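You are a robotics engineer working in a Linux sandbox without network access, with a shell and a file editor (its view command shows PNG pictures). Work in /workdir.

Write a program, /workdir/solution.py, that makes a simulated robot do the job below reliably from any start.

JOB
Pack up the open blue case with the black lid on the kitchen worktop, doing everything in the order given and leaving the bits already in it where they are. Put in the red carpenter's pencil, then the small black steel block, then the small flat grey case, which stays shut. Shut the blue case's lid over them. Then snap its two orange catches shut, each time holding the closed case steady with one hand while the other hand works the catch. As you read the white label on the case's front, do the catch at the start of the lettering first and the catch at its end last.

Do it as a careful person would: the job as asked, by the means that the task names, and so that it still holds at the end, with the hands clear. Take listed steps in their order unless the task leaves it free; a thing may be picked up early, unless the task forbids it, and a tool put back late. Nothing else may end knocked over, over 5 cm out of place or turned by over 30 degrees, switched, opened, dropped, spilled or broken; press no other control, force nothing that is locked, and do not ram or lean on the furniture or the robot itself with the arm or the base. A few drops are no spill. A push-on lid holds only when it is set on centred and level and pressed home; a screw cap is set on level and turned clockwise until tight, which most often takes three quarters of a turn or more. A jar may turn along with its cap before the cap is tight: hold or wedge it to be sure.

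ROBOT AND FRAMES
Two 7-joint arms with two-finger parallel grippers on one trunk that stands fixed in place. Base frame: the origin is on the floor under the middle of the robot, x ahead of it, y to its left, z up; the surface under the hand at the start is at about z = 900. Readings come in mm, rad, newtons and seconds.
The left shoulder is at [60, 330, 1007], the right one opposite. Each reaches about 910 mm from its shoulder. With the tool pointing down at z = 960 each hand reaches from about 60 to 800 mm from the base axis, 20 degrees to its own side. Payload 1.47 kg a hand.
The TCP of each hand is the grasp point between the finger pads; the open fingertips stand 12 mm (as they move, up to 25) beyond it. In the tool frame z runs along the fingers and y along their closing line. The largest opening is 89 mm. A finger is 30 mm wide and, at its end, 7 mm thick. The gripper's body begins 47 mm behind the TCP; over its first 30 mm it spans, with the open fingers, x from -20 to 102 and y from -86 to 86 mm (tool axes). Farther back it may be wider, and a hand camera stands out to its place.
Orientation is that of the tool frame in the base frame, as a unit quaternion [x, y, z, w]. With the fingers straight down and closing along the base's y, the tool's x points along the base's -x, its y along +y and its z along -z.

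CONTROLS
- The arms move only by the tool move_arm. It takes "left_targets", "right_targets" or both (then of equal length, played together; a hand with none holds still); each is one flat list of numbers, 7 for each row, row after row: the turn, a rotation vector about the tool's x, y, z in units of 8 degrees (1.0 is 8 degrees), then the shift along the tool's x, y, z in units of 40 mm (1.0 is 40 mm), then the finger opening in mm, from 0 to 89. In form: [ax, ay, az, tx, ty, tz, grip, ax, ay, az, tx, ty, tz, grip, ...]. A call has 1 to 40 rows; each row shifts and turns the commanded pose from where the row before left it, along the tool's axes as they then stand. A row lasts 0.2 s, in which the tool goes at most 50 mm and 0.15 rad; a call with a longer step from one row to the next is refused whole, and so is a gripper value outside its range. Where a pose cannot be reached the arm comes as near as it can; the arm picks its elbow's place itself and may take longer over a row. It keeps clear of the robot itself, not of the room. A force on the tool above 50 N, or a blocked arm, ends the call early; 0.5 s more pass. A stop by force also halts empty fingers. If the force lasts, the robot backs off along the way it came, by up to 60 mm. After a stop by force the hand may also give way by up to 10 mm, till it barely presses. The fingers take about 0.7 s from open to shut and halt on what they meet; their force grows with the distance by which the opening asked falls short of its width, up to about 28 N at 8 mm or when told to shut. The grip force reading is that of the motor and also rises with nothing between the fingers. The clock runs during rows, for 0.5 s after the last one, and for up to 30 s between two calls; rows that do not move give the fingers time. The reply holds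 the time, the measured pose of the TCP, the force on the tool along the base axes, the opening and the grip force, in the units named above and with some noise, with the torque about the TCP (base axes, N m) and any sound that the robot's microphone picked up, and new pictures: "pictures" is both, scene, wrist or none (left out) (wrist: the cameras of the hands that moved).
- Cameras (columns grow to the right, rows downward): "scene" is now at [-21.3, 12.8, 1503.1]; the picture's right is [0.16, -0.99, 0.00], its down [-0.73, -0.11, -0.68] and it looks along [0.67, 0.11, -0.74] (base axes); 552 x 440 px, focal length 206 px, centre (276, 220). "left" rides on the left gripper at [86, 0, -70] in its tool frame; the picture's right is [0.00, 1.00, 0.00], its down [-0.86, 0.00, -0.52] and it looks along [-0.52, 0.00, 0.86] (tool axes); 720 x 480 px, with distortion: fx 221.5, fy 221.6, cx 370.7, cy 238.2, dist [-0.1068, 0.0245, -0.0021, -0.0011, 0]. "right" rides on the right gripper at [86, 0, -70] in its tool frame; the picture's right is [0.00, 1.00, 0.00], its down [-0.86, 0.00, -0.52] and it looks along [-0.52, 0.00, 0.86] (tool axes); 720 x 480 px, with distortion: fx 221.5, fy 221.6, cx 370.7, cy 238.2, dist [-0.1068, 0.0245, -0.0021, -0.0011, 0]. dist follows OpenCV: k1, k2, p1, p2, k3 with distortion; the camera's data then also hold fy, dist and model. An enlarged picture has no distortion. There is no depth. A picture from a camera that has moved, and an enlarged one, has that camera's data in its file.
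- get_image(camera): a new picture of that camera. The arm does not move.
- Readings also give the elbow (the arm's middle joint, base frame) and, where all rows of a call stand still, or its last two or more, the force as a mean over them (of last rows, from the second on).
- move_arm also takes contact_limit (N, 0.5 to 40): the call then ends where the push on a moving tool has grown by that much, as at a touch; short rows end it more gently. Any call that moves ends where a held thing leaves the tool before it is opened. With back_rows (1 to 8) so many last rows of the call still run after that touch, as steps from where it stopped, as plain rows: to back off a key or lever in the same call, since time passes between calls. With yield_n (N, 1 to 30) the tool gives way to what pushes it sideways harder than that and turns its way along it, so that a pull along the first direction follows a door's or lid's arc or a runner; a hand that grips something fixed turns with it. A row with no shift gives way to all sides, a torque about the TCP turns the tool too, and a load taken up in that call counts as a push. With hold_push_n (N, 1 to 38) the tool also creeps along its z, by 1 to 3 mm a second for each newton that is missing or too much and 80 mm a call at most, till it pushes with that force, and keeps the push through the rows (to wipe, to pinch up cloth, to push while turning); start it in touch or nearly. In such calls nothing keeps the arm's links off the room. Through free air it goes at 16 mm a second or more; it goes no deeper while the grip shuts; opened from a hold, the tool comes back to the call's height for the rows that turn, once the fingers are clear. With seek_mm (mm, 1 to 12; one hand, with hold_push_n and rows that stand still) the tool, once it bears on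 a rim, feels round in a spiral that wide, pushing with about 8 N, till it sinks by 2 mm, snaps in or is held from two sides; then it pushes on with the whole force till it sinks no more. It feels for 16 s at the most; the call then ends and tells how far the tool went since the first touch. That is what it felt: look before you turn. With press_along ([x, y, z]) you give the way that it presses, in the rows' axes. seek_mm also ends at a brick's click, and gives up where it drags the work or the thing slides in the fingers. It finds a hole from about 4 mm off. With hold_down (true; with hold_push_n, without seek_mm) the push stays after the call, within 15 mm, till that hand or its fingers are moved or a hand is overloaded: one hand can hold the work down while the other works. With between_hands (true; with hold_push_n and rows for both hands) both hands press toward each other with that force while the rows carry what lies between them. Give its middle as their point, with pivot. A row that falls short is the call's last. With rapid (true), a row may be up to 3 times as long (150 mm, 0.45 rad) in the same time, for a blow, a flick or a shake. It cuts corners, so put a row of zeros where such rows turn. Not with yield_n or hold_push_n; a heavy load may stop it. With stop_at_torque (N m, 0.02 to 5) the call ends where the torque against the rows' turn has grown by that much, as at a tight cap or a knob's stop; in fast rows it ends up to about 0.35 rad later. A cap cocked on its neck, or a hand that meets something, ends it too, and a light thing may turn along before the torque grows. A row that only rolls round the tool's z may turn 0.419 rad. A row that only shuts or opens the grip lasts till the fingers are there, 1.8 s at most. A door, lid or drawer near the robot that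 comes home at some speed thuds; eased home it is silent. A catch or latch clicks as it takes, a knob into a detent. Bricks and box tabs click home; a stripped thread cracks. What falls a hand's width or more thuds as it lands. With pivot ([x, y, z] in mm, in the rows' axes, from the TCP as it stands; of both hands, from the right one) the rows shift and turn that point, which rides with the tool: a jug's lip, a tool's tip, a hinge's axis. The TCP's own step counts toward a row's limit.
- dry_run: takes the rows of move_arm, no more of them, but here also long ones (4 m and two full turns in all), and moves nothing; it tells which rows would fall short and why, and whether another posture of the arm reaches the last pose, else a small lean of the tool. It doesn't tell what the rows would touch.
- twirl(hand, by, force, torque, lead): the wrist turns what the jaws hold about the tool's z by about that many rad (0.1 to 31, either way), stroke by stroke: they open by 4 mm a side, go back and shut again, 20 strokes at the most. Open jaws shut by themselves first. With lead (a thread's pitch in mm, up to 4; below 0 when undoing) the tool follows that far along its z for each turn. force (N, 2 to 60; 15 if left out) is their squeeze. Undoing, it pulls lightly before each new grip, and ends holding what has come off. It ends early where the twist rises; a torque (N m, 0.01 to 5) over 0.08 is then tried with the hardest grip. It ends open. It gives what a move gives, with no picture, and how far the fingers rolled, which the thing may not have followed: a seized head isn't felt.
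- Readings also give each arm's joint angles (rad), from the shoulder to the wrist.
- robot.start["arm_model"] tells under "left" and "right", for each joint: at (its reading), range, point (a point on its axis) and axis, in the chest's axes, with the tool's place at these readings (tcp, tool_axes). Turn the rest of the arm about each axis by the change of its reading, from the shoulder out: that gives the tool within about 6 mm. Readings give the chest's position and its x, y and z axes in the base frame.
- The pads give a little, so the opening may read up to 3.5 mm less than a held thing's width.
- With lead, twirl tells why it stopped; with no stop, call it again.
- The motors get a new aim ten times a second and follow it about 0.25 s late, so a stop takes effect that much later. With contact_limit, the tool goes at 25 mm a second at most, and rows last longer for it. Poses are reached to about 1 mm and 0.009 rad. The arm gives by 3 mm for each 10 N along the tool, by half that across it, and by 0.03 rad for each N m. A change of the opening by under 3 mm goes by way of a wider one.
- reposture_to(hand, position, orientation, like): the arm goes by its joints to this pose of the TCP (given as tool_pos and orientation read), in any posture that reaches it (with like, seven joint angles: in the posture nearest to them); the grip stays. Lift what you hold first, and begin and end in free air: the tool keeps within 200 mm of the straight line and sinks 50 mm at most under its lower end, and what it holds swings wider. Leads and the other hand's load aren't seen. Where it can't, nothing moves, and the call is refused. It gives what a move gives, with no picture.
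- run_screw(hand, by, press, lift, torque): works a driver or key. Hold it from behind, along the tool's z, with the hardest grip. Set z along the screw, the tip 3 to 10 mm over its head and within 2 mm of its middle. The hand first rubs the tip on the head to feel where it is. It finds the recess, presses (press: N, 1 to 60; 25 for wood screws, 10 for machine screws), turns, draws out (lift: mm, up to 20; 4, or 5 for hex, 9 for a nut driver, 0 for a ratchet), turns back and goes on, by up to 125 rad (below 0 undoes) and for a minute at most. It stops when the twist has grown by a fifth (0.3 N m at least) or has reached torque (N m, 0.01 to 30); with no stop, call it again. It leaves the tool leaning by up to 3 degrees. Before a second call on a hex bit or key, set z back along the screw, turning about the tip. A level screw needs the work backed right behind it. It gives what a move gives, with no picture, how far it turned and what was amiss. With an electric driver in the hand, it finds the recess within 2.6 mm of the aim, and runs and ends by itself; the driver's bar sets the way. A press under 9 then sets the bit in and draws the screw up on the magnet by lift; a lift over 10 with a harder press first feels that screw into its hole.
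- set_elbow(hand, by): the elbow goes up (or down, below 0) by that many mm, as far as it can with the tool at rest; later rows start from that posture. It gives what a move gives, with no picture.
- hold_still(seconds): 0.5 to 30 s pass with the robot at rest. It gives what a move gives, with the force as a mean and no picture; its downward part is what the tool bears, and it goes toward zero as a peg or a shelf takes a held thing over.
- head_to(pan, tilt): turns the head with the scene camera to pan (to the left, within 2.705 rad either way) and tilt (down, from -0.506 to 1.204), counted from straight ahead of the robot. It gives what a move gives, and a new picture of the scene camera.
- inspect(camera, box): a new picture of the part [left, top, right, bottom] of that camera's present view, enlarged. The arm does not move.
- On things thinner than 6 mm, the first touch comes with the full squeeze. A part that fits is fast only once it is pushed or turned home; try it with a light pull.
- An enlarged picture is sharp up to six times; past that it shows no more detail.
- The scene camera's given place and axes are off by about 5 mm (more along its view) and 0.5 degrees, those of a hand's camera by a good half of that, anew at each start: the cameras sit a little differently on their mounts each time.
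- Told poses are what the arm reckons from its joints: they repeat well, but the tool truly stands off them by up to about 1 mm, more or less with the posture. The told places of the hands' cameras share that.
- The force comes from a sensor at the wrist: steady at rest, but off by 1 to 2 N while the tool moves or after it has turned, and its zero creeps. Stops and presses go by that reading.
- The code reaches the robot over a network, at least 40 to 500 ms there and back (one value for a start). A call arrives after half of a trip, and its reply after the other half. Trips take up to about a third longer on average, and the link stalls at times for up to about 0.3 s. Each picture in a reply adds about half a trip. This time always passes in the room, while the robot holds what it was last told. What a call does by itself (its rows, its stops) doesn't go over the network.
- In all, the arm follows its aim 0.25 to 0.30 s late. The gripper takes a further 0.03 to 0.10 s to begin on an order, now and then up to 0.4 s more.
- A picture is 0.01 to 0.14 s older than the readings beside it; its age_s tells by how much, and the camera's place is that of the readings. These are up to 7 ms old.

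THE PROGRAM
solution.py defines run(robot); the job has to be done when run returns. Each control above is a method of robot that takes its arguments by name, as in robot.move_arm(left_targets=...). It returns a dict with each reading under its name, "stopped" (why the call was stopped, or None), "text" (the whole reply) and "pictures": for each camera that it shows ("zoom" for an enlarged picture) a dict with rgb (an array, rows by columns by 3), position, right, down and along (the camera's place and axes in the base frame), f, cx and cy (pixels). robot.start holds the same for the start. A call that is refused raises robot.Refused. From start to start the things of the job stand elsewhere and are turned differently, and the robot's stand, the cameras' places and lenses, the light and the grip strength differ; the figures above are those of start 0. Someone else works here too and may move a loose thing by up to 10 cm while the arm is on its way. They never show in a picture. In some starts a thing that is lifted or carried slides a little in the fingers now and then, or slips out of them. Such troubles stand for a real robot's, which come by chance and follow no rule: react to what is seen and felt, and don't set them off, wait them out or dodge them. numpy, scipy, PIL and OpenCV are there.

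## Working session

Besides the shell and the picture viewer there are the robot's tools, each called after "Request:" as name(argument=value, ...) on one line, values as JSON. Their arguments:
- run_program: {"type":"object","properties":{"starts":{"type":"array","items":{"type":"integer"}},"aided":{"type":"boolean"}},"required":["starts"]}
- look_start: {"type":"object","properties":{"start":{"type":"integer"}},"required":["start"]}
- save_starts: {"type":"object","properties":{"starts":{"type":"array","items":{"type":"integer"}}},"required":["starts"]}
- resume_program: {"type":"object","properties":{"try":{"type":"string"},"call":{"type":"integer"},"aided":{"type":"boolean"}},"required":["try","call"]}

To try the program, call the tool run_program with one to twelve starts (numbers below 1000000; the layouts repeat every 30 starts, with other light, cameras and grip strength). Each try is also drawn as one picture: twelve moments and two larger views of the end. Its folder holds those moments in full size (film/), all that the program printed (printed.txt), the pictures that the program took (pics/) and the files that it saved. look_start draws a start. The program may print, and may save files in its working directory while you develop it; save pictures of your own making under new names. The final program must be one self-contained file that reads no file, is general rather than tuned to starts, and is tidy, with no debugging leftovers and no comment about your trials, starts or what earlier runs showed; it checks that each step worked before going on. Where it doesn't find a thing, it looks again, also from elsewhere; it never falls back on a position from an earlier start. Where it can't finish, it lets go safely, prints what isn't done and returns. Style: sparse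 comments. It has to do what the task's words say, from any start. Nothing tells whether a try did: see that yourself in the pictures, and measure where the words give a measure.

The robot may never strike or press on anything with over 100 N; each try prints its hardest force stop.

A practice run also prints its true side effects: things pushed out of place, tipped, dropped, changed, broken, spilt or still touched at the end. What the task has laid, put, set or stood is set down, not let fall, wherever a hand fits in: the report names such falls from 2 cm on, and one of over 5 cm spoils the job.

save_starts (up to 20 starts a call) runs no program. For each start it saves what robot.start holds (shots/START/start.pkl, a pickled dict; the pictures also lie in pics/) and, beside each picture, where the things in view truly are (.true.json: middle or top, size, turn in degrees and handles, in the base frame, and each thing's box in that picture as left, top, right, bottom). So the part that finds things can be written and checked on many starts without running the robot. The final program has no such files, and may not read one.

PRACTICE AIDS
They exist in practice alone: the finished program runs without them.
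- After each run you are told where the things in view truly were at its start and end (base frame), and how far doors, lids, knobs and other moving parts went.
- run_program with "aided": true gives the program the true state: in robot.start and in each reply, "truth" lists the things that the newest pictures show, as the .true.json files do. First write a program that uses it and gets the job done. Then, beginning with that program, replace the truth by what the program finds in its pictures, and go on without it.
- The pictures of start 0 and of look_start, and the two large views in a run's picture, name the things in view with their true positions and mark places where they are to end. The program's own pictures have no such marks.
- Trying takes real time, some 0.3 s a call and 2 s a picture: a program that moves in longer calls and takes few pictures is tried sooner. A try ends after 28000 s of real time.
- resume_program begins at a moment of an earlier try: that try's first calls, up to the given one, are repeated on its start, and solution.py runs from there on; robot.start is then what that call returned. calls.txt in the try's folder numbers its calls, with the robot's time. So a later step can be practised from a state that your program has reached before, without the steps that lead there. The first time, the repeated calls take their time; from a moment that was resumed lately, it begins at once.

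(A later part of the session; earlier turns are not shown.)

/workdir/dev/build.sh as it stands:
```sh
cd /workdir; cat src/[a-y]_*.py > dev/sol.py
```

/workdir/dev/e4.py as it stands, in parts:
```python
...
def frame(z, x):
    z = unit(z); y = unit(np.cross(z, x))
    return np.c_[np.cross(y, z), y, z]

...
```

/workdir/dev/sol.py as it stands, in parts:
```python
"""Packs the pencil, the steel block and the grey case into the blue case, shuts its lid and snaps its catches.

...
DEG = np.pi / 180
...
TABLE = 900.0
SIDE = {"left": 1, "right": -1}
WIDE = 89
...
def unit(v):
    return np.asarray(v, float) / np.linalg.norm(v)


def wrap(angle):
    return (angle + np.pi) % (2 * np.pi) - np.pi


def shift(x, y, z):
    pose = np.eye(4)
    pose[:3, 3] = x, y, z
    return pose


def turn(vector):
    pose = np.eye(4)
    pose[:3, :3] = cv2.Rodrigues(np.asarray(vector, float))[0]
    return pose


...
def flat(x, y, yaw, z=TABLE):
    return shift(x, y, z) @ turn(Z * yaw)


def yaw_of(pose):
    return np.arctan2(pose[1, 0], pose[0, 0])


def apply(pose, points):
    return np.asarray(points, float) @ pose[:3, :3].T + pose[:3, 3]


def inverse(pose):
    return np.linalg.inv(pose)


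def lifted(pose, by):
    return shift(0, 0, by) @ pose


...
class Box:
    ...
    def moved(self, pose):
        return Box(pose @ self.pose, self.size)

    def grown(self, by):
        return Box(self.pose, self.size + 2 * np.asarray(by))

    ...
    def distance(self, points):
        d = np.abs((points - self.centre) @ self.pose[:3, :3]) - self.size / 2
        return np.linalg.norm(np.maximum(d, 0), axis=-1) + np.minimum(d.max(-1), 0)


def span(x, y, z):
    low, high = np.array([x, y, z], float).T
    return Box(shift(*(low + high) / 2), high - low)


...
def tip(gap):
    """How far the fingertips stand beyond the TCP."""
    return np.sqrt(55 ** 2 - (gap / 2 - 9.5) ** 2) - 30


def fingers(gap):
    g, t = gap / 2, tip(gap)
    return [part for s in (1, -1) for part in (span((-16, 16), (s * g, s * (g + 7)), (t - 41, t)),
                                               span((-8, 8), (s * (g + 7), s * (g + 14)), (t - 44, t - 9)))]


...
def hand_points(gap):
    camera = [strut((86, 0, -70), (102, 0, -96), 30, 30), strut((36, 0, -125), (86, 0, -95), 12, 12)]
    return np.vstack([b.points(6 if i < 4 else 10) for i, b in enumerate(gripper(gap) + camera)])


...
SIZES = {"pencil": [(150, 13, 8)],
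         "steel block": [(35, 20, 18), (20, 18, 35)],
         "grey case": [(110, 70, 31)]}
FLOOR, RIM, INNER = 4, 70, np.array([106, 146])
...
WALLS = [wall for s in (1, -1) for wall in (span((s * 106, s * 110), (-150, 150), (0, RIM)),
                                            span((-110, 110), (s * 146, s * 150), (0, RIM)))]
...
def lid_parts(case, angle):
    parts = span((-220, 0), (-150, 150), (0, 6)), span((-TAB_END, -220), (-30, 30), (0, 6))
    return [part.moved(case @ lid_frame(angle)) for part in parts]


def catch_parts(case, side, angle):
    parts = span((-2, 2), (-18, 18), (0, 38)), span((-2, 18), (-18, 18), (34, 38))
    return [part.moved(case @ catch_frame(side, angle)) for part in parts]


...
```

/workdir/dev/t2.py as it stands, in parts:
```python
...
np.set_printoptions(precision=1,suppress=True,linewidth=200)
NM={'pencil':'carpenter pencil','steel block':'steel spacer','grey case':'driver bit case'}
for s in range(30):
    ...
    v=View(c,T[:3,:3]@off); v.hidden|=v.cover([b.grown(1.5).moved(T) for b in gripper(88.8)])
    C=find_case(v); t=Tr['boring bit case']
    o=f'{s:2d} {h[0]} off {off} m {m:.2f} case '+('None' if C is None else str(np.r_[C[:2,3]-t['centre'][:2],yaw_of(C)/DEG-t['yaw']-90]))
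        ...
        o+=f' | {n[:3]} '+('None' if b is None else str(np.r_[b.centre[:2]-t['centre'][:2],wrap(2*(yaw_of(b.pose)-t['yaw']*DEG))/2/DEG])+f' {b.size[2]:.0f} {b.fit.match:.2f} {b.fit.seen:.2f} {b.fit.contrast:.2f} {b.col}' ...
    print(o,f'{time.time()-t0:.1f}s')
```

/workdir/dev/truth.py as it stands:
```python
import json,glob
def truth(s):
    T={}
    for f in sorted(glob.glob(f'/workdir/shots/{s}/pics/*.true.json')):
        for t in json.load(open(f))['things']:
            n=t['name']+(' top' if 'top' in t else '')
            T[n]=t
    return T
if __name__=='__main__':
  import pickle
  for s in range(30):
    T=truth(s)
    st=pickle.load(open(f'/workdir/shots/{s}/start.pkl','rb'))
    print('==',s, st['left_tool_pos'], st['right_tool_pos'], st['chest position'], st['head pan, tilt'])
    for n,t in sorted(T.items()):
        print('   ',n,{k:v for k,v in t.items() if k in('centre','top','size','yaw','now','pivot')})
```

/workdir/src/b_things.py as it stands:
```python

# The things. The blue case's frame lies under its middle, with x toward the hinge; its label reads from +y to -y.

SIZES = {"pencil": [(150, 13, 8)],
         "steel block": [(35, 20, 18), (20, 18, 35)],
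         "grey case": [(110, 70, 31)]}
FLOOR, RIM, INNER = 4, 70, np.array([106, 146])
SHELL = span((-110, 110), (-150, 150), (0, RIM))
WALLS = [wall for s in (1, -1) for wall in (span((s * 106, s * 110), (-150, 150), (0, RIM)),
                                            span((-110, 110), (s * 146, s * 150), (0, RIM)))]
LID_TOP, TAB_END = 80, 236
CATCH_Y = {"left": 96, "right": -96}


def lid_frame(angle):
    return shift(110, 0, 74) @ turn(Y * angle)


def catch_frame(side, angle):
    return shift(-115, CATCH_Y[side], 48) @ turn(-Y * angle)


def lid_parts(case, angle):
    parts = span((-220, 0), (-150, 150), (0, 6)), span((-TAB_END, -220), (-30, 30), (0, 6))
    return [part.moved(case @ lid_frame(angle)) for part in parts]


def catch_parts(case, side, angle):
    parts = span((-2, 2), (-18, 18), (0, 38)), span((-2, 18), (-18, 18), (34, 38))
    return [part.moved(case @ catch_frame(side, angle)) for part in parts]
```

```bash
cd /workdir/src; cat > d_plan.py <<'E'

# Planning

SHOULDER = {hand: np.array([60.0, 330 * side, 1007]) for hand, side in SIDE.items()}
DOWN = turn(X * np.pi)
WRIST, WRIST_OFFSET, FOREARM, UPPER_ARM = 247, 76, 351, 297


def aimed(point, heading, tilt):
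    """Tool pose with the fingers down, leaning by tilt toward the heading, where the camera is."""
    return shift(*point) @ turn(Z * heading) @ DOWN @ turn(Y * tilt)


def swing_twist(hand, pose):
    """Splits an orientation into its lean from straight down and its twist, counted within the wrist's range."""
    axis = np.cross(-Z, pose[:3, 2])
    swing = axis / (np.linalg.norm(axis) + 1e-12) * np.arctan2(np.linalg.norm(axis), -pose[2, 2])
    dx, dy, _ = pose[:3, 3] - SHOULDER[hand]
    bearing = np.arctan2(dy, dx)
    return swing, bearing + wrap(yaw_of(turn(-swing) @ pose) - bearing)


def between(hand, a, b, step):
    """Poses from a (left out) to b."""
    ends = np.array([np.r_[p[:3, 3], np.hstack(swing_twist(hand, p))] for p in (a, b)])
    d = ends[1] - ends[0]
    n = int(max(np.linalg.norm(d[:3]) / step, np.linalg.norm(d[3:]) / min(0.1, step / 200))) + 1
    return [shift(*v[:3]) @ turn(v[3:6]) @ turn(Z * v[6]) @ DOWN for v in np.linspace(*ends, n + 1)[1:]]


def through(hand, poses, step):
    return [p for a, b in zip(poses, poses[1:]) for p in between(hand, a, b, step)]


def wrist_joint(hand, points, along):
    back = points - WRIST * along
    aside = SHOULDER[hand] - back
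    aside = aside - (aside @ along)[..., None] * along
    return back + WRIST_OFFSET * aside / np.linalg.norm(aside, axis=-1, keepdims=True)


def spare_reach(hand, pose, points=None):
    """Above 0 where the arm easily reaches the pose, or these points in its orientation."""
    points = pose[:3, 3] if points is None else points
    stretch = np.linalg.norm(wrist_joint(hand, points, pose[:3, 2]) - SHOULDER[hand], axis=-1)
    d = points - SHOULDER[hand]
    twist = np.abs(wrap(swing_twist(hand, pose)[1] - np.arctan2(d[..., 1], d[..., 0]))) / DEG
    return np.minimum(np.minimum(625 - stretch, stretch - 160), 135 - twist)


def clearance(hand, pose, gap, obstacles, held=None):
    """Least distance of the hand, its load, the wrist and the forearm from the obstacles."""
    along = pose[:3, 2]
    joint = wrist_joint(hand, pose[:3, 3], along)
    home, stretch = unit(SHOULDER[hand] - joint), np.linalg.norm(SHOULDER[hand] - joint)
    cos = np.clip((FOREARM ** 2 + stretch ** 2 - UPPER_ARM ** 2) / (2 * FOREARM * stretch), -1, 1)
    forearm = cos * home + np.sqrt(1 - cos ** 2) * unit(Z - home[2] * home)
    across = unit(np.cross(forearm, along))
    balls = [pose[:3, 3] - back * along for back in (200, WRIST)] + [joint + 170 * forearm]
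    balls += [joint + a * forearm + s * b * across for a, b in ((0, 75), (85, 55)) for s in (-1, 0, 1)]
    points = hand_points(gap) if held is None else np.vstack([hand_points(gap), held.points(8)])
    points, balls = apply(pose, points), np.array(balls)
    return min(min(box.distance(points).min(), box.distance(balls).min() - 55) for box in obstacles)


class Grasp:
    """A way to take a thing: the tool pose, the opening before it, and the thing's box in the tool frame."""

    def __init__(self, thing, quarter, offset, tilt, roll, play, height):
        upright = turn(Z * quarter * np.pi / 2) @ shift(offset, 0, height / 2) @ DOWN
        self.width = thing.size[1 - quarter % 2]
        self.opening = min(WIDE, round(self.width + play))
        lean = turn(Y * tilt * DEG) @ shift(0, 0, (thing.size[2] - height) / 2 - tip(self.width))
        pose = thing.pose @ upright @ turn(X * roll * DEG) @ lean
        tips = np.vstack([pad.points() for gap in (self.opening, self.width) for pad in fingers(gap)])
        lowest = apply(pose, tips)[:, 2].min() + 2 * abs(np.sin(tilt * DEG))
        rise = thing.centre[2] - thing.size[2] / 2 + height - lowest
        self.pose = lifted(pose, rise)
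        self.near = self.pose @ shift(0, 0, -30)
        self.hover = lifted(self.near, 40)
        self.high = lifted(self.pose, TABLE + 102 + thing.size[2] / 2 - thing.centre[2])
        self.held = thing.moved(inverse(lifted(thing.pose @ upright @ lean, rise * (roll == 0))))


def grasp_choices(name):
    """(cost, arguments of Grasp), the plainest first."""
    if name == "pencil":
        ways = (0, 2), (0, 15, -15, 30, -30, 45, -45, 58, -58), (0, 8, 16, 24, 32, -8), (0, 10, -10, 20, -20), (20, 10), (1,)
    elif name == "steel block":
        ways = (0, 1, 2, 3), (0,), (0, 8, 16, 24, 32, 40, -8), (0, 10, -10, 20, -20), (22, 10), (2,)
    else:
        ways = (0, 2), (0, 8, -8), (0, 8, 16, 24, 32), (0,), (19,), (12,)
    return sorted((3 * (w[0] % 2) + abs(w[1]) / 5 + abs(w[2]) / 4 + abs(w[3]) + 5 * (w[4] < 15), w)
                  for w in itertools.product(*ways))


CELL = 2.0
GRID = np.stack(np.meshgrid(*(np.arange(-h, h + 1, CELL) for h in INNER), indexing="ij"), -1)


def stamp(points):
    """The cells of the case's floor under the hull of these points."""
    mask = np.zeros(GRID.shape[:2], np.uint8)
    cells = ((points[:, :2] + INNER) / CELL)[:, ::-1]
    return cv2.fillConvexPoly(mask, cv2.convexHull(cells.round().astype(np.int32)), 1)


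def best_spot(hand, case, contents, held, release):
    """Score and tool pose of the best place where the held thing lies level in the case, with room for the hand."""
    heights = np.full(GRID.shape[:2], FLOOR, np.uint8)
    for box in contents:
        heights = np.maximum(heights, stamp(box.points()) * np.uint8(round(box.points()[:, 2].max())))

    def highest(*boxes):
        return cv2.dilate(heights, np.max([stamp(box.points()) for box in boxes], 0)).astype(float)

    best = -np.inf, None
    length, width, height = held.size
    for quarter in range(4):
        thing = Box(flat(0, 0, quarter * np.pi / 2, height / 2), held.size)
        tool = thing.pose @ inverse(held.pose)
        rest = highest(thing)
        good = rest + height < RIM - 6
        for a, b in itertools.product((1, -1), repeat=2):
            corner = span((a * length / 12, a * length / 2.2), (b * width / 12, b * width / 2.2), (0, 1))
            good &= highest(corner.moved(thing.pose)) > rest - 2
        for part in fingers(release):
            good &= highest(part.moved(tool)) <= rest + max(0, part.moved(tool).points()[:, 2].min() - 3)
        points = apply(tool, hand_points(release))
        low = np.vstack([points[points[:, 2] < RIM + 2], thing.grown(6).points()])[:, :2]
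        good &= ((GRID + low.max(0) < INNER - 5) & (GRID + low.min(0) > 5 - INNER)).all(-1)
        good &= GRID[..., 0] + points[:, 0].max() < INNER[0] - 5
        places = apply(case, np.dstack([GRID, rest]) + tool[:3, 3])
        spare = spare_reach(hand, case @ tool, places + (102 - rest)[..., None] * Z)
        good &= spare > 0
        room = CELL * cv2.distanceTransform(good.astype(np.uint8), cv2.DIST_L2, 5)
        score = np.where(room > 2.5, np.minimum(room, 9) + room / 20 - (rest - FLOOR) / 2 - GRID[..., 0] / 200, -np.inf)
        cell = np.unravel_index(score.argmax(), score.shape)
        if score[cell] > best[0]:
            best = score[cell], case @ shift(*GRID[cell], rest[cell]) @ tool
    return best


def release_gap(name, width):
    return min(WIDE, round(width) + (14 if name == "grey case" else 6))


def plan_transfer(name, thing, case, contents, obstacles):
    """The hand and the grasp with which the thing is best taken and put in the case."""
    best = np.inf, None, None
    for hand, side in sorted(SIDE.items(), key=lambda item: -item[1] * (thing.centre[1] - case[1, 3])):
        for cost, way in grasp_choices(name):
            cost += 25 * (side * (thing.centre[1] - case[1, 3]) < 0)
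            if cost >= best[0]:
                break
            grasp = Grasp(thing, *way)
            poses = grasp.pose, grasp.hover, grasp.high
            if min(spare_reach(hand, pose) for pose in poses) < 0:
                continue
            room = min(clearance(hand, pose, grasp.opening, obstacles) for pose in poses)
            cost += 3 * max(0, 10 - room)
            if room < 2 or cost >= best[0]:
                continue
            score, _ = best_spot(hand, case, contents, grasp.held, release_gap(name, grasp.width))
            cost += 2 * max(0, (-1 if name == "grey case" else 8) - score)
            if cost < best[0]:
                best = cost, hand, grasp
                grasp.info = way, round(room, 1), round(score, 1), round(cost, 1)
    return best[1:]

E
cat > ../dev/t3.py <<'E'
import sys,pickle,time
from sol import *
from truth import truth
np.set_printoptions(precision=0,suppress=True,linewidth=200)
NM={'pencil':'carpenter pencil','steel block':'steel spacer','grey case':'driver bit case'}
def bits():
    o=[]
    for u in(-55,0,55):
        for v in(-60,60):
            o+=[span((u-11,u+11),(v-41,v-25),(4,27)),span((u-5,u+5),(v-25,v+41),(11,21))]
    return o
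for s in range(30):
    Tr=truth(s);t=Tr['boring bit case'];C=flat(*t['centre'][:2],(t['yaw']+90)*DEG)
    th={n:Box(flat(*Tr[k]['centre'][:2],Tr[k]['yaw']*DEG,900+SIZES[n][0][2]/2),SIZES[n][0]) for n,k in NM.items()}
    cont=bits()
    for n in NM:
        t0=time.time()
        b=th.pop(n)
        ob=[w.moved(C) for w in WALLS]+lid_parts(C,95*DEG)+catch_parts(C,'left',.78)+catch_parts(C,'right',.78)+list(th.values())
        h,g=plan_transfer(n,b,C,cont,ob)
        if g is None: print(s,n,'NONE');continue
        sc,P=best_spot(h,C,cont,g.held,release_gap(n,g.width))
        pl=g.held.moved(inverse(C)@P);cont.append(pl)
        print(s,n[:3],h[0],*g.info,pl.centre,round(yaw_of(P)/DEG),f'{time.time()-t0:.1f}s',end=' | ')
    print()
E
cd ../dev; sh build.sh; python3 t3.py
```

```text
0 pen l (0, 0, 0, 0, 20, 1) 79.1 6.4 3.1 [-28.  -4.   8.] 90 0.4s | 0 ste r (1, 0, 0, 0, 22, 2) 79.4 6.3 6.4 [  -4. -120.   13.] 90 0.5s | 0 gre r (0, 0, 0, 0, 19, 12) 29.2 1.3 0.0 [-26. -38.  36.] 0 0.1s | 
1 pen l (0, 0, 0, 0, 20, 1) 97.0 6.4 3.1 [-28.  -4.   8.] 87 0.2s | 1 ste r (1, 0, 0, 0, 22, 2) 60.4 6.3 6.3 [ -8. 118.  13.] 87 0.4s | 1 gre r (0, 0, 0, 0, 19, 12) 44.1 1.3 0.0 [-26. -38.  36.] -3 0.1s | 
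2 pen l (2, 30, 0, 0, 20, 1) 13.1 6.4 9.1 [-28.  26.   8.] -91 0.7s | 2 ste r (1, 0, 0, 0, 22, 2) 21.1 6.3 6.4 [  -4. -120.   13.] 89 0.5s | 2 gre r (0, 0, 0, 0, 19, 12) 68.7 1.3 0.0 [-26. -38.  36.] -1 0.1s | 
3 pen l (0, 0, 0, 0, 20, 1) 47.5 4.8 6.5 [-28.  -4.   8.] 90 0.4s | 3 ste r (3, 0, 0, 0, 22, 2) 109.0 4.6 9.8 [-82. -54.  13.] 0 0.6s | 3 gre r (0, 0, 8, 0, 19, 12) 56.7 0.6 2.0 [-30. -42.  38.] 0 0.2s | 
4 pen l (0, 0, 0, 0, 20, 1) 68.1 6.4 3.1 [-28.  -4.   8.] 90 0.1s | 4 ste r (1, 0, 0, 0, 22, 2) 24.7 6.3 6.3 [ -8. 118.  13.] 90 0.3s | 4 gre r (0, 0, 0, 0, 19, 12) 36.5 1.3 0.0 [-26. -38.  36.] 0 0.1s | 
5 pen l (2, 0, 0, 0, 20, 1) 51.5 6.4 3.1 [-28.  -4.   8.] -90 0.2s | 5 ste r (1, 0, 0, 0, 22, 2) 32.8 6.3 6.3 [ -8. 118.  13.] 90 0.3s | 5 gre r (0, 0, 0, 0, 19, 12) 94.4 1.3 0.0 [-26. -38.  36.] 0 0.1s | 
6 pen l (0, 0, 0, 0, 20, 1) 130.3 6.4 3.1 [-28.  -4.   8.] 90 0.3s | 6 ste r (1, 0, 0, 0, 22, 2) 10.2 6.3 6.3 [ -8. 118.  13.] 90 0.3s | 6 gre r (0, 0, 0, 0, 19, 12) 106.4 1.3 0.0 [-26. -38.  36.] 0 0.1s | 
7 pen l (0, 0, 0, 0, 20, 1) 90.6 6.4 3.1 [-28.  -4.   8.] 90 0.1s | 7 ste r (1, 0, 0, 0, 22, 2) 18.6 6.3 6.4 [  -4. -120.   13.] 90 0.2s | 7 gre r (0, 0, 0, 0, 19, 12) 186.3 1.3 0.0 [-26. -38.  36.] 0 0.1s | 
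8 pen l (0, 0, 0, 0, 20, 1) 203.6 6.4 3.1 [-28.  -4.   8.] 87 0.3s | 8 ste r (1, 0, 16, 0, 22, 2) 12.3 6.3 10.3 [ -8. 118.  13.] 87 0.3s | 8 gre r (0, 0, 0, 0, 19, 12) 83.2 1.3 0.0 [-26. -38.  36.] -3 0.1s | 
9 pen l (0, 0, 16, 0, 20, 1) 81.8 1.1 17.7 [-8. 62. 25.] 6 4.7s | 9 ste r (3, 0, 0, 0, 22, 2) 57.8 4.6 9.8 [-82. -54.  13.] 6 1.0s | 9 gre r (0, 0, 8, 0, 19, 12) 71.6 0.7 2.0 [-26. -38.  38.] 6 0.4s | 
10 pen l (2, 0, 16, 0, 20, 1) 91.4 1.0 17.9 [-10.  62.  25.] 0 2.8s | 10 ste r (3, 0, 0, 0, 22, 2) 66.8 8.4 3.0 [-2.  0. 13.] -90 0.3s | 10 gre r (0, 0, 0, 0, 19, 12) 92.1 0.8 0.0 [-26. -38.  38.] 0 0.1s | 
11 pen l (0, 0, 0, 0, 20, 1) 115.1 4.8 6.5 [-28.  -4.   8.] 90 0.6s | 11 ste r (3, 0, 0, 0, 10, 2) 8.7 6.3 15.4 [  -4. -120.   13.] -90 0.6s | 11 gre r (0, 0, 0, 0, 19, 12) 43.3 1.3 0.0 [-26. -38.  36.] 0 0.1s | 
12 pen l (2, 0, 0, 0, 20, 1) 63.5 6.4 3.1 [-28.  -4.   8.] -90 0.2s | 12 ste r (0, 0, 0, 0, 22, 2) 26.9 0.3 15.3 [-28. -62.  21.] 0 1.9s | 12 gre r (0, 0, 0, 0, 19, 12) 22.9 -4.1 6.2 [-36.  72.  36.] 0 0.5s | 
13 pen l (0, 0, 0, 0, 20, 1) 32.7 6.4 3.1 [-28.  -4.   8.] 90 0.2s | 13 ste r (3, 0, 0, 0, 22, 2) 60.5 6.3 6.3 [ -8. 118.  13.] 90 0.5s | 13 gre r (0, 0, 0, 0, 19, 12) 95.3 1.3 0.0 [-26. -38.  36.] 0 0.1s | 
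14 pen l (2, 0, 0, 0, 20, 1) 24.6 6.4 3.1 [-28.  -4.   8.] -90 0.2s | 14 ste r (1, 0, 0, 0, 22, 2) 11.4 6.3 6.4 [  -4. -120.   13.] 90 0.4s | 14 gre r (0, 0, 0, 0, 19, 12) 148.0 1.3 0.0 [-26. -38.  36.] 0 0.1s | 
15 pen l (2, 45, 0, -10, 20, 1) 19.0 6.4 22.1 [-28.  42.   8.] -90 4.4s | 15 ste r (1, 0, 0, 0, 22, 2) 12.9 6.3 6.4 [  -4. -120.   13.] 90 0.4s | 15 gre r (0, 0, 0, 0, 19, 12) 50.7 1.3 0.0 [-26. -38.  36.] 0 0.1s | 
16 pen l (0, 0, 0, -20, 20, 1) 10.4 6.4 23.1 [-28.  -4.   8.] 90 2.1s | 16 ste r (1, 0, 0, 0, 22, 2) 7.3 4.6 18.0 [-82. -54.  13.] 0 1.5s | 16 gre r (0, 0, 16, 0, 19, 12) 117.0 0.8 4.0 [-26. -38.  38.] 0 0.6s | 
17 pen l (0, 0, 0, 0, 20, 1) 16.8 6.4 3.1 [-28.  -4.   8.] 90 0.2s | 17 ste r (1, 0, 0, 0, 22, 2) 67.0 6.3 6.3 [ -8. 118.  13.] 90 0.4s | 17 gre r (0, 0, 0, 0, 19, 12) 54.8 1.3 0.0 [-26. -38.  36.] 0 0.1s | 
18 pen l (2, 0, 0, 0, 20, 1) 151.1 6.4 3.1 [-28.  -4.   8.] -90 0.2s | 18 ste r (3, 0, 0, 0, 22, 2) 79.7 6.3 6.3 [ -8. 118.  13.] -90 0.6s | 18 gre r (0, 0, 0, 0, 19, 12) 74.4 1.3 0.0 [-26. -38.  36.] 0 0.1s | 
19 pen l (0, 0, 0, 0, 20, 1) 74.5 6.4 3.1 [-28.  -4.   8.] 90 0.2s | 19 ste r (1, 0, 0, 0, 22, 2) 63.8 6.3 6.4 [  -4. -120.   13.] 90 0.6s | 19 gre r (0, 0, 0, 0, 19, 12) 22.9 1.1 0.0 [-30. -42.  36.] 0 0.1s | 
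20 pen l (0, 0, 0, 0, 20, 1) 32.6 6.4 3.1 [-28.  -4.   8.] 90 0.4s | 20 ste r (1, 0, 0, 0, 22, 2) 51.4 6.3 6.4 [  -4. -120.   13.] 90 0.6s | 20 gre r (0, 0, 0, 0, 19, 12) 74.4 1.3 0.0 [-26. -38.  36.] 0 0.1s | 
21 pen l (0, 0, 0, 0, 20, 1) 88.0 6.4 3.1 [-28.  -4.   8.] 92 0.4s | 21 ste r (3, 0, 0, 0, 22, 2) 31.3 6.3 6.4 [  -4. -120.   13.] -88 0.6s | 21 gre r (0, 0, 0, 0, 19, 12) 94.9 1.3 0.0 [-26. -38.  36.] 2 0.1s | 
22 pen l (0, 0, 0, 0, 20, 1) 37.9 6.4 3.1 [-28.  -4.   8.] 90 0.4s | 22 ste r (0, 0, 24, 0, 22, 2) 67.9 -2.2 26.4 [  0. -60.  30.] 0 5.8s | 22 gre r (0, -8, 32, 0, 19, 12) 103.3 -7.1 21.9 [-34.  26.  43.] 0 1.3s | 
23 pen l (0, 0, 0, 0, 20, 1) 112.1 6.4 3.1 [-28.  -4.   8.] 90 0.4s | 23 ste r (3, 0, 24, 0, 22, 2) 10.7 6.3 12.3 [ -8. 118.  13.] 90 0.9s | 23 gre r (0, 0, 0, 0, 19, 12) 105.1 1.3 0.0 [-26. -38.  36.] 0 0.1s | 
24 pen l (0, 0, 0, 0, 20, 1) 104.9 6.4 3.1 [-28.  -4.   8.] 90 0.2s | 24 ste r (3, 0, 0, 0, 22, 2) 57.6 6.3 6.4 [  -4. -120.   13.] -90 0.6s | 24 gre r (0, 0, 8, 0, 19, 12) 120.1 1.3 2.0 [-26. -38.  37.] 0 0.3s | 
25 pen l (2, 0, 0, 0, 20, 1) 96.5 6.4 3.1 [-28.  -4.   8.] -90 0.2s | 25 ste r (1, 0, 0, 0, 22, 2) 29.3 6.3 6.4 [  -4. -120.   13.] 90 0.5s | 25 gre r (0, 0, 0, 0, 19, 12) 42.4 1.3 0.0 [-26. -38.  36.] 0 0.1s | 
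26 pen l (2, 0, 0, 0, 20, 1) 207.9 6.4 3.1 [-28.  -4.   8.] -91 0.2s | 26 ste r (3, 0, 0, 0, 22, 2) 13.9 6.3 6.4 [  -4. -120.   13.] -91 0.5s | 26 gre r (0, 0, 0, 0, 19, 12) 24.8 1.3 0.0 [-26. -38.  36.] -1 0.1s | 
27 pen l (0, 0, 0, 0, 20, 1) 90.0 6.4 3.1 [-28.  -4.   8.] 97 0.4s | 27 ste r (1, 0, 0, 0, 22, 2) 88.5 6.3 6.4 [  -4. -120.   13.] 97 0.5s | 27 gre r (0, 0, 0, 0, 19, 12) 57.3 1.3 0.0 [-26. -38.  36.] 7 0.1s | 
28 pen l (2, -30, 32, -10, 20, 1) 11.2 1.0 38.1 [ 10. -28.  25.] 0 2.9s | 28 ste r (1, 0, 0, 0, 22, 2) 15.5 6.4 6.1 [-28.  20.  13.] 0 0.5s | 28 gre r (0, 0, 0, 0, 19, 12) 165.8 -4.6 7.2 [-36.  72.  38.] 0 0.9s | 
29 pen l (2, 15, 0, 0, 20, 1) 10.6 6.4 6.1 [-28.  10.   8.] -90 0.6s | 29 ste r (1, 0, 0, 0, 22, 2) 47.9 6.3 6.4 [  -4. -120.   13.] 90 0.6s | 29 gre r (0, 0, 8, 0, 19, 12) 65.6 1.3 2.0 [-26. -38.  36.] 0 0.4s | 
```

```bash
cd /workdir/src; python3 - <<'E'
s=open('d_plan.py').read()
a=s.index('def best_spot');b=s.index('def release_gap')
s=s[:a]+'''def best_spot(hand, name, held, release, case, contents):
    """Score and tool pose of the best place where the held thing lies level in the case, with room for the hand."""
    heights = np.full(GRID.shape[:2], FLOOR, np.uint8)
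    for box in contents:
        heights = np.maximum(heights, stamp(box.points()) * np.uint8(round(box.points()[:, 2].max())))

    def highest(box):
        return cv2.dilate(heights, stamp(box.points())).astype(float)

    def within(points, margin):
        return ((GRID + points[:, :2].max(0) < INNER - margin) & (GRID + points[:, :2].min(0) > margin - INNER)).all(-1)

    best = -np.inf, None
    length, width, height = held.size
    for quarter in range(4):
        thing = Box(flat(0, 0, quarter * np.pi / 2, height / 2), held.size)
        tool = thing.pose @ inverse(held.pose)
        rest = highest(bulk(name, thing))
        good = (rest + height < RIM - 6) & within(bulk(name, thing).points(), 2)
        for a, b in itertools.product((1, -1), repeat=2):
            corner = span((a * length / 12, a * length / 2.2), (b * width / 12, b * width / 2.2), (0, 1))
            good &= highest(corner.moved(thing.pose)) > rest - 2
        for part in fingers(release):
            good &= highest(part.moved(tool)) <= rest + max(0, part.moved(tool).points()[:, 2].min() - 3)
        points = apply(tool, hand_points(release))
        for level in np.unique(rest[good]):
            good &= (rest != level) | within(points[points[:, 2] + level < RIM + 4], 2)
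        good &= GRID[..., 0] + points[:, 0].max() < INNER[0] - 2
        room = CELL * cv2.distanceTransform(good.astype(np.uint8), cv2.DIST_L2, 5)
        above = apply(case, np.dstack([GRID, np.full_like(rest, CARRY)]) + tool[:3, 3])
        good &= (room > 2.5) & within(thing.points(), 12) & (spare_reach(hand, case @ tool, above) > 0)
        room = cv2.GaussianBlur(room, (3, 3), 0)
        score = np.minimum(room, 8) + room / 20 - (rest - FLOOR) * (0.4 if name == "grey case" else 1)
        score = np.where(good, score - np.linalg.norm(GRID, axis=-1) / 200, -np.inf)
        cell = np.unravel_index(score.argmax(), score.shape)
        if score[cell] > best[0]:
            best = score[cell], case @ shift(*GRID[cell], rest[cell]) @ tool
    return best


'''+s[b:]
s=s.replace('best_spot(hand, case, contents, grasp.held, release_gap(name, grasp.width))','best_spot(hand, name, grasp.held, release_gap(name, grasp.width), case, contents)')
s=s.replace('(-1 if name == "grey case" else 8) - score','(0 if name == "grey case" else 5) - score')
s=s.replace('TABLE + 102 +','TABLE + CARRY +').replace('625 - stretch','638 - stretch').replace('(0, 15, -15, 30, -30, 45, -45, 58, -58)','(0, 14, -14, 28, -28, 42, -42, 56, -56)')
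s=s.replace('WRIST, WRIST_OFFSET, FOREARM, UPPER_ARM = 247, 76, 351, 297\n','WRIST, WRIST_OFFSET, FOREARM, UPPER_ARM = 247, 76, 351, 297\nCARRY = 105\n')
open('d_plan.py','w').write(s)
s=open('b_things.py').read()
s=s.replace('def lid_frame','''def bulk(name, box):
    """The box with room for what stands out from it: the pencil's point, the grey case's catch."""
    return box.grown({"pencil": (20, 0, 0), "grey case": (0, 4, 0)}.get(name, 0))


def lid_frame''')
open('b_things.py','w').write(s)
E
cd ../dev; sed -i 's/best_spot(h,C,cont,g.held,release_gap(n,g.width))/best_spot(h,n,g.held,release_gap(n,g.width),C,cont)/; s/cont.append(pl)/cont.append(bulk(n,pl))/' t3.py; sh build.sh; python3 t3.py | sed 's/, /,/g; s/  */ /g'
```

```text
0 pen l (0,0,0,0,20,1) 79.1 4.6 0.8 [-28. -4. 8.] 90 0.1s | 0 ste r (1,0,0,0,22,2) 79.4 5.2 3.0 [ 0. -120. 13.] 90 0.2s | 0 gre r (0,0,0,0,19,12) 29.2 1.6 0.0 [-24. -34. 36.] 0 0.1s | 
1 pen l (0,0,0,0,20,1) 97.0 4.6 0.8 [-28. -4. 8.] 87 0.1s | 1 ste r (1,0,0,0,22,2) 60.4 6.7 3.0 [ 0. 120. 13.] 87 0.2s | 1 gre r (0,0,0,0,19,12) 44.1 1.6 0.0 [-24. -34. 36.] -3 0.1s | 
2 pen l (2,28,0,0,20,1) 11.2 4.5 6.5 [-28. 24. 8.] -91 0.4s | 2 ste r (1,0,0,0,22,2) 21.1 7.3 3.0 [ -0. -120. 13.] 89 0.4s | 2 gre r (0,0,0,0,19,12) 68.7 1.6 0.0 [-24. -34. 36.] -1 0.1s | 
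3 pen l (0,0,0,0,20,1) 47.5 4.6 0.8 [-28. -4. 8.] 90 0.1s | 3 ste r (3,0,0,0,22,2) 109.0 5.2 3.0 [ -0. -120. 13.] -90 0.3s | 3 gre r (0,-8,0,0,19,12) 45.6 1.5 1.6 [-38. -36. 36.] 0 0.2s | 
4 pen l (0,0,0,0,20,1) 68.1 4.6 0.8 [-28. -4. 8.] 90 0.1s | 4 ste r (1,0,0,0,22,2) 24.7 7.3 3.0 [ 0. 120. 13.] -90 0.2s | 4 gre r (0,0,0,0,19,12) 36.5 1.6 0.0 [-24. -34. 36.] 0 0.1s | 
5 pen l (2,0,0,0,20,1) 51.5 4.6 0.8 [-28. -4. 8.] -90 0.1s | 5 ste r (1,0,0,0,22,2) 32.8 7.3 3.0 [ 0. 120. 13.] 90 0.2s | 5 gre r (0,0,0,0,19,12) 94.4 1.6 0.0 [-24. -34. 36.] 0 0.1s | 
6 pen l (0,0,0,0,20,1) 130.3 4.6 0.8 [-28. -4. 8.] 90 0.1s | 6 ste r (1,0,0,0,22,2) 10.2 6.7 3.0 [ 0. 120. 13.] 90 0.2s | 6 gre r (0,0,0,0,19,12) 106.4 1.6 0.0 [-24. -34. 36.] 0 0.1s | 
7 pen l (0,0,0,0,20,1) 90.6 4.6 0.8 [-28. -4. 8.] 90 0.1s | 7 ste r (1,0,0,0,22,2) 18.6 6.7 3.0 [ -0. -122. 13.] -90 0.1s | 7 gre r (0,0,0,0,19,12) 186.3 1.6 0.0 [-24. -34. 36.] 0 0.1s | 
8 pen l (0,0,0,0,20,1) 203.6 4.6 0.8 [-28. -4. 8.] 87 0.1s | 8 ste r (1,0,16,0,22,2) 12.3 5.2 7.0 [ 6. 120. 13.] 87 0.2s | 8 gre r (0,0,0,0,19,12) 83.2 1.6 0.0 [-24. -34. 36.] -3 0.1s | 
9 pen l (0,0,16,0,20,1) 81.8 -8.9 31.7 [ 0. 62. 25.] 6 15.6s | 9 ste r (3,0,0,0,22,2) 57.8 5.4 3.0 [-82. -18. 13.] 6 0.3s | 9 gre r (0,-8,0,0,19,12) 61.7 1.1 1.6 [-34. -34. 38.] 6 0.2s | 
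10 pen l (2,0,16,0,20,1) 91.4 -8.9 31.7 [ 0. 62. 25.] 0 9.4s | 10 ste r (3,0,0,0,22,2) 66.8 7.3 3.0 [-0. 0. 13.] -90 0.3s | 10 gre r (0,0,0,0,19,12) 92.1 1.2 0.0 [-24. -34. 38.] 0 0.1s | 
11 pen l (0,0,0,0,20,1) 115.1 4.6 0.8 [-28. -4. 8.] 90 0.1s | 11 ste r (3,0,0,0,10,2) 8.7 6.7 12.0 [ 0. -122. 13.] 90 0.4s | 11 gre r (0,0,0,0,19,12) 43.3 1.6 0.0 [-24. -34. 36.] 0 0.1s | 
12 pen l (2,0,0,0,20,1) 63.5 4.6 0.8 [-28. -4. 8.] -90 0.1s | 12 ste r (1,0,0,0,10,2) 7.6 5.2 15.2 [ 0. -120. 13.] 90 1.8s | 12 gre r (0,0,0,0,19,12) 22.9 1.6 0.0 [-24. -34. 36.] 0 0.1s | 
13 pen l (0,0,0,0,20,1) 32.7 4.6 0.8 [-28. -4. 8.] 90 0.1s | 13 ste r (3,0,0,0,22,2) 60.5 6.7 3.0 [ 0. 120. 13.] 90 0.3s | 13 gre r (0,0,0,0,19,12) 95.3 1.6 0.0 [-24. -34. 36.] 0 0.1s | 
14 pen l (2,0,0,0,20,1) 24.6 4.6 0.8 [-28. -4. 8.] -90 0.1s | 14 ste r (1,0,0,0,22,2) 11.4 5.2 3.0 [-82. 70. 13.] 180 0.2s | 14 gre r (0,0,0,0,19,12) 148.0 1.6 0.0 [-24. -34. 36.] 0 0.1s | 
15 pen l (2,42,0,-10,20,1) 16.0 4.5 19.4 [-28. 38. 8.] -90 2.5s | 15 ste r (1,0,0,0,22,2) 12.9 6.7 3.0 [ -0. -120. 13.] 90 0.1s | 15 gre r (0,0,0,0,19,12) 50.7 1.6 0.0 [-24. -34. 36.] 0 0.1s | 
16 pen l (0,0,0,-20,20,1) 10.4 4.6 20.8 [-28. -4. 8.] 90 1.2s | 16 ste r (1,0,8,0,22,2) 16.1 3.1 8.8 [ -2. -118. 13.] 90 0.3s | 16 gre r (0,0,8,0,19,12) 100.9 1.5 2.0 [-38. -36. 37.] 0 0.3s | 
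17 pen l (0,0,0,0,20,1) 16.8 4.6 0.8 [-28. -4. 8.] 90 0.1s | 17 ste r (1,0,0,0,22,2) 67.0 6.7 3.0 [ 0. 120. 13.] 90 0.2s | 17 gre r (0,0,0,0,19,12) 54.8 1.6 0.0 [-24. -34. 36.] 0 0.1s | 
18 pen l (2,0,0,0,20,1) 151.1 4.6 0.8 [-28. -4. 8.] -90 0.1s | 18 ste r (3,0,0,0,22,2) 79.7 7.3 3.0 [ -0. 120. 13.] 90 0.4s | 18 gre r (0,0,0,0,19,12) 74.4 1.6 0.0 [-24. -34. 36.] 0 0.1s | 
19 pen l (0,0,0,0,20,1) 74.5 4.6 0.8 [-28. -4. 8.] 90 0.1s | 19 ste r (1,0,0,0,22,2) 63.8 5.2 3.0 [ 0. -120. 13.] 90 0.4s | 19 gre r (0,0,0,0,19,12) 22.9 1.6 0.0 [-24. -34. 36.] 0 0.1s | 
20 pen l (0,0,0,0,20,1) 32.6 4.6 0.8 [-28. -4. 8.] 90 0.1s | 20 ste r (1,0,0,0,22,2) 51.4 7.3 3.0 [ 0. 120. 13.] 90 0.4s | 20 gre r (0,0,0,0,19,12) 74.4 1.6 0.0 [-24. -34. 36.] 0 0.1s | 
21 pen l (0,0,0,0,20,1) 88.0 4.6 0.8 [-28. -4. 8.] 92 0.1s | 21 ste r (3,0,0,0,22,2) 31.3 4.8 3.3 [-82. -18. 13.] 2 0.4s | 21 gre r (0,0,0,0,19,12) 94.9 1.2 0.0 [-24. -34. 38.] 2 0.1s | 
22 pen l (0,0,0,0,20,1) 37.9 4.6 0.8 [-28. -4. 8.] 90 0.1s | 22 ste r (1,0,8,0,22,2) 51.4 2.7 9.5 [-80. -24. 13.] 0 0.9s | 22 gre r (0,0,16,0,19,12) 136.4 1.1 4.0 [-32. -34. 38.] 0 0.5s | 
23 pen l (0,0,0,0,20,1) 112.1 4.6 0.8 [-28. -4. 8.] 90 0.1s | 23 ste r (3,0,16,0,22,2) 9.1 5.2 9.6 [ 6. 120. 13.] 90 0.4s | 23 gre r (0,0,0,0,19,12) 105.1 1.6 0.0 [-16. -34. 36.] 180 0.1s | 
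24 pen l (0,0,0,0,20,1) 104.9 4.6 0.8 [-28. -4. 8.] 90 0.1s | 24 ste r (3,0,0,0,22,2) 57.6 5.2 3.0 [ 0. -120. 13.] -90 0.3s | 24 gre r (0,0,0,0,19,12) 134.2 1.5 0.0 [-30. -34. 36.] 0 0.1s | 
25 pen l (2,0,0,0,20,1) 96.5 4.6 0.8 [-28. -4. 8.] -90 0.1s | 25 ste r (1,0,0,0,22,2) 29.3 6.7 3.0 [ 0. 120. 13.] 90 0.2s | 25 gre r (0,0,0,0,19,12) 42.4 1.6 0.0 [-24. -34. 36.] 0 0.1s | 
26 pen l (2,0,0,0,20,1) 207.9 4.6 0.8 [-28. -4. 8.] -91 0.1s | 26 ste r (3,0,0,0,22,2) 13.9 6.7 3.0 [ 0. -122. 13.] 89 0.2s | 26 gre r (0,0,0,0,19,12) 24.8 1.6 0.0 [-24. -34. 36.] -1 0.1s | 
27 pen l (0,0,0,0,20,1) 90.0 4.6 0.8 [-28. -4. 8.] 97 0.1s | 27 ste r (1,0,0,0,22,2) 88.5 7.3 3.0 [ -2. 120. 13.] -83 0.2s | 27 gre r (0,0,0,0,19,12) 57.3 1.6 0.0 [-24. -34. 36.] 7 0.1s | 
28 pen l (2,0,24,-10,20,1) 8.4 -8.9 48.5 [-0. 70. 25.] 0 3.3s | 28 ste r (1,0,0,0,22,2) 15.5 7.3 3.0 [ 0. -0. 13.] 90 0.2s | 28 gre r (0,0,0,0,19,12) 165.8 1.2 0.0 [-24. -34. 38.] 0 0.1s | 
29 pen l (2,14,0,0,20,1) 9.6 4.6 4.8 [-28. 10. 8.] -90 0.4s | 29 ste r (1,0,0,0,22,2) 47.9 6.7 3.0 [ 0. -120. 13.] 90 0.3s | 29 gre r (0,0,0,0,19,12) 72.6 1.5 0.0 [-32. -34. 36.] 0 0.1s | 
```

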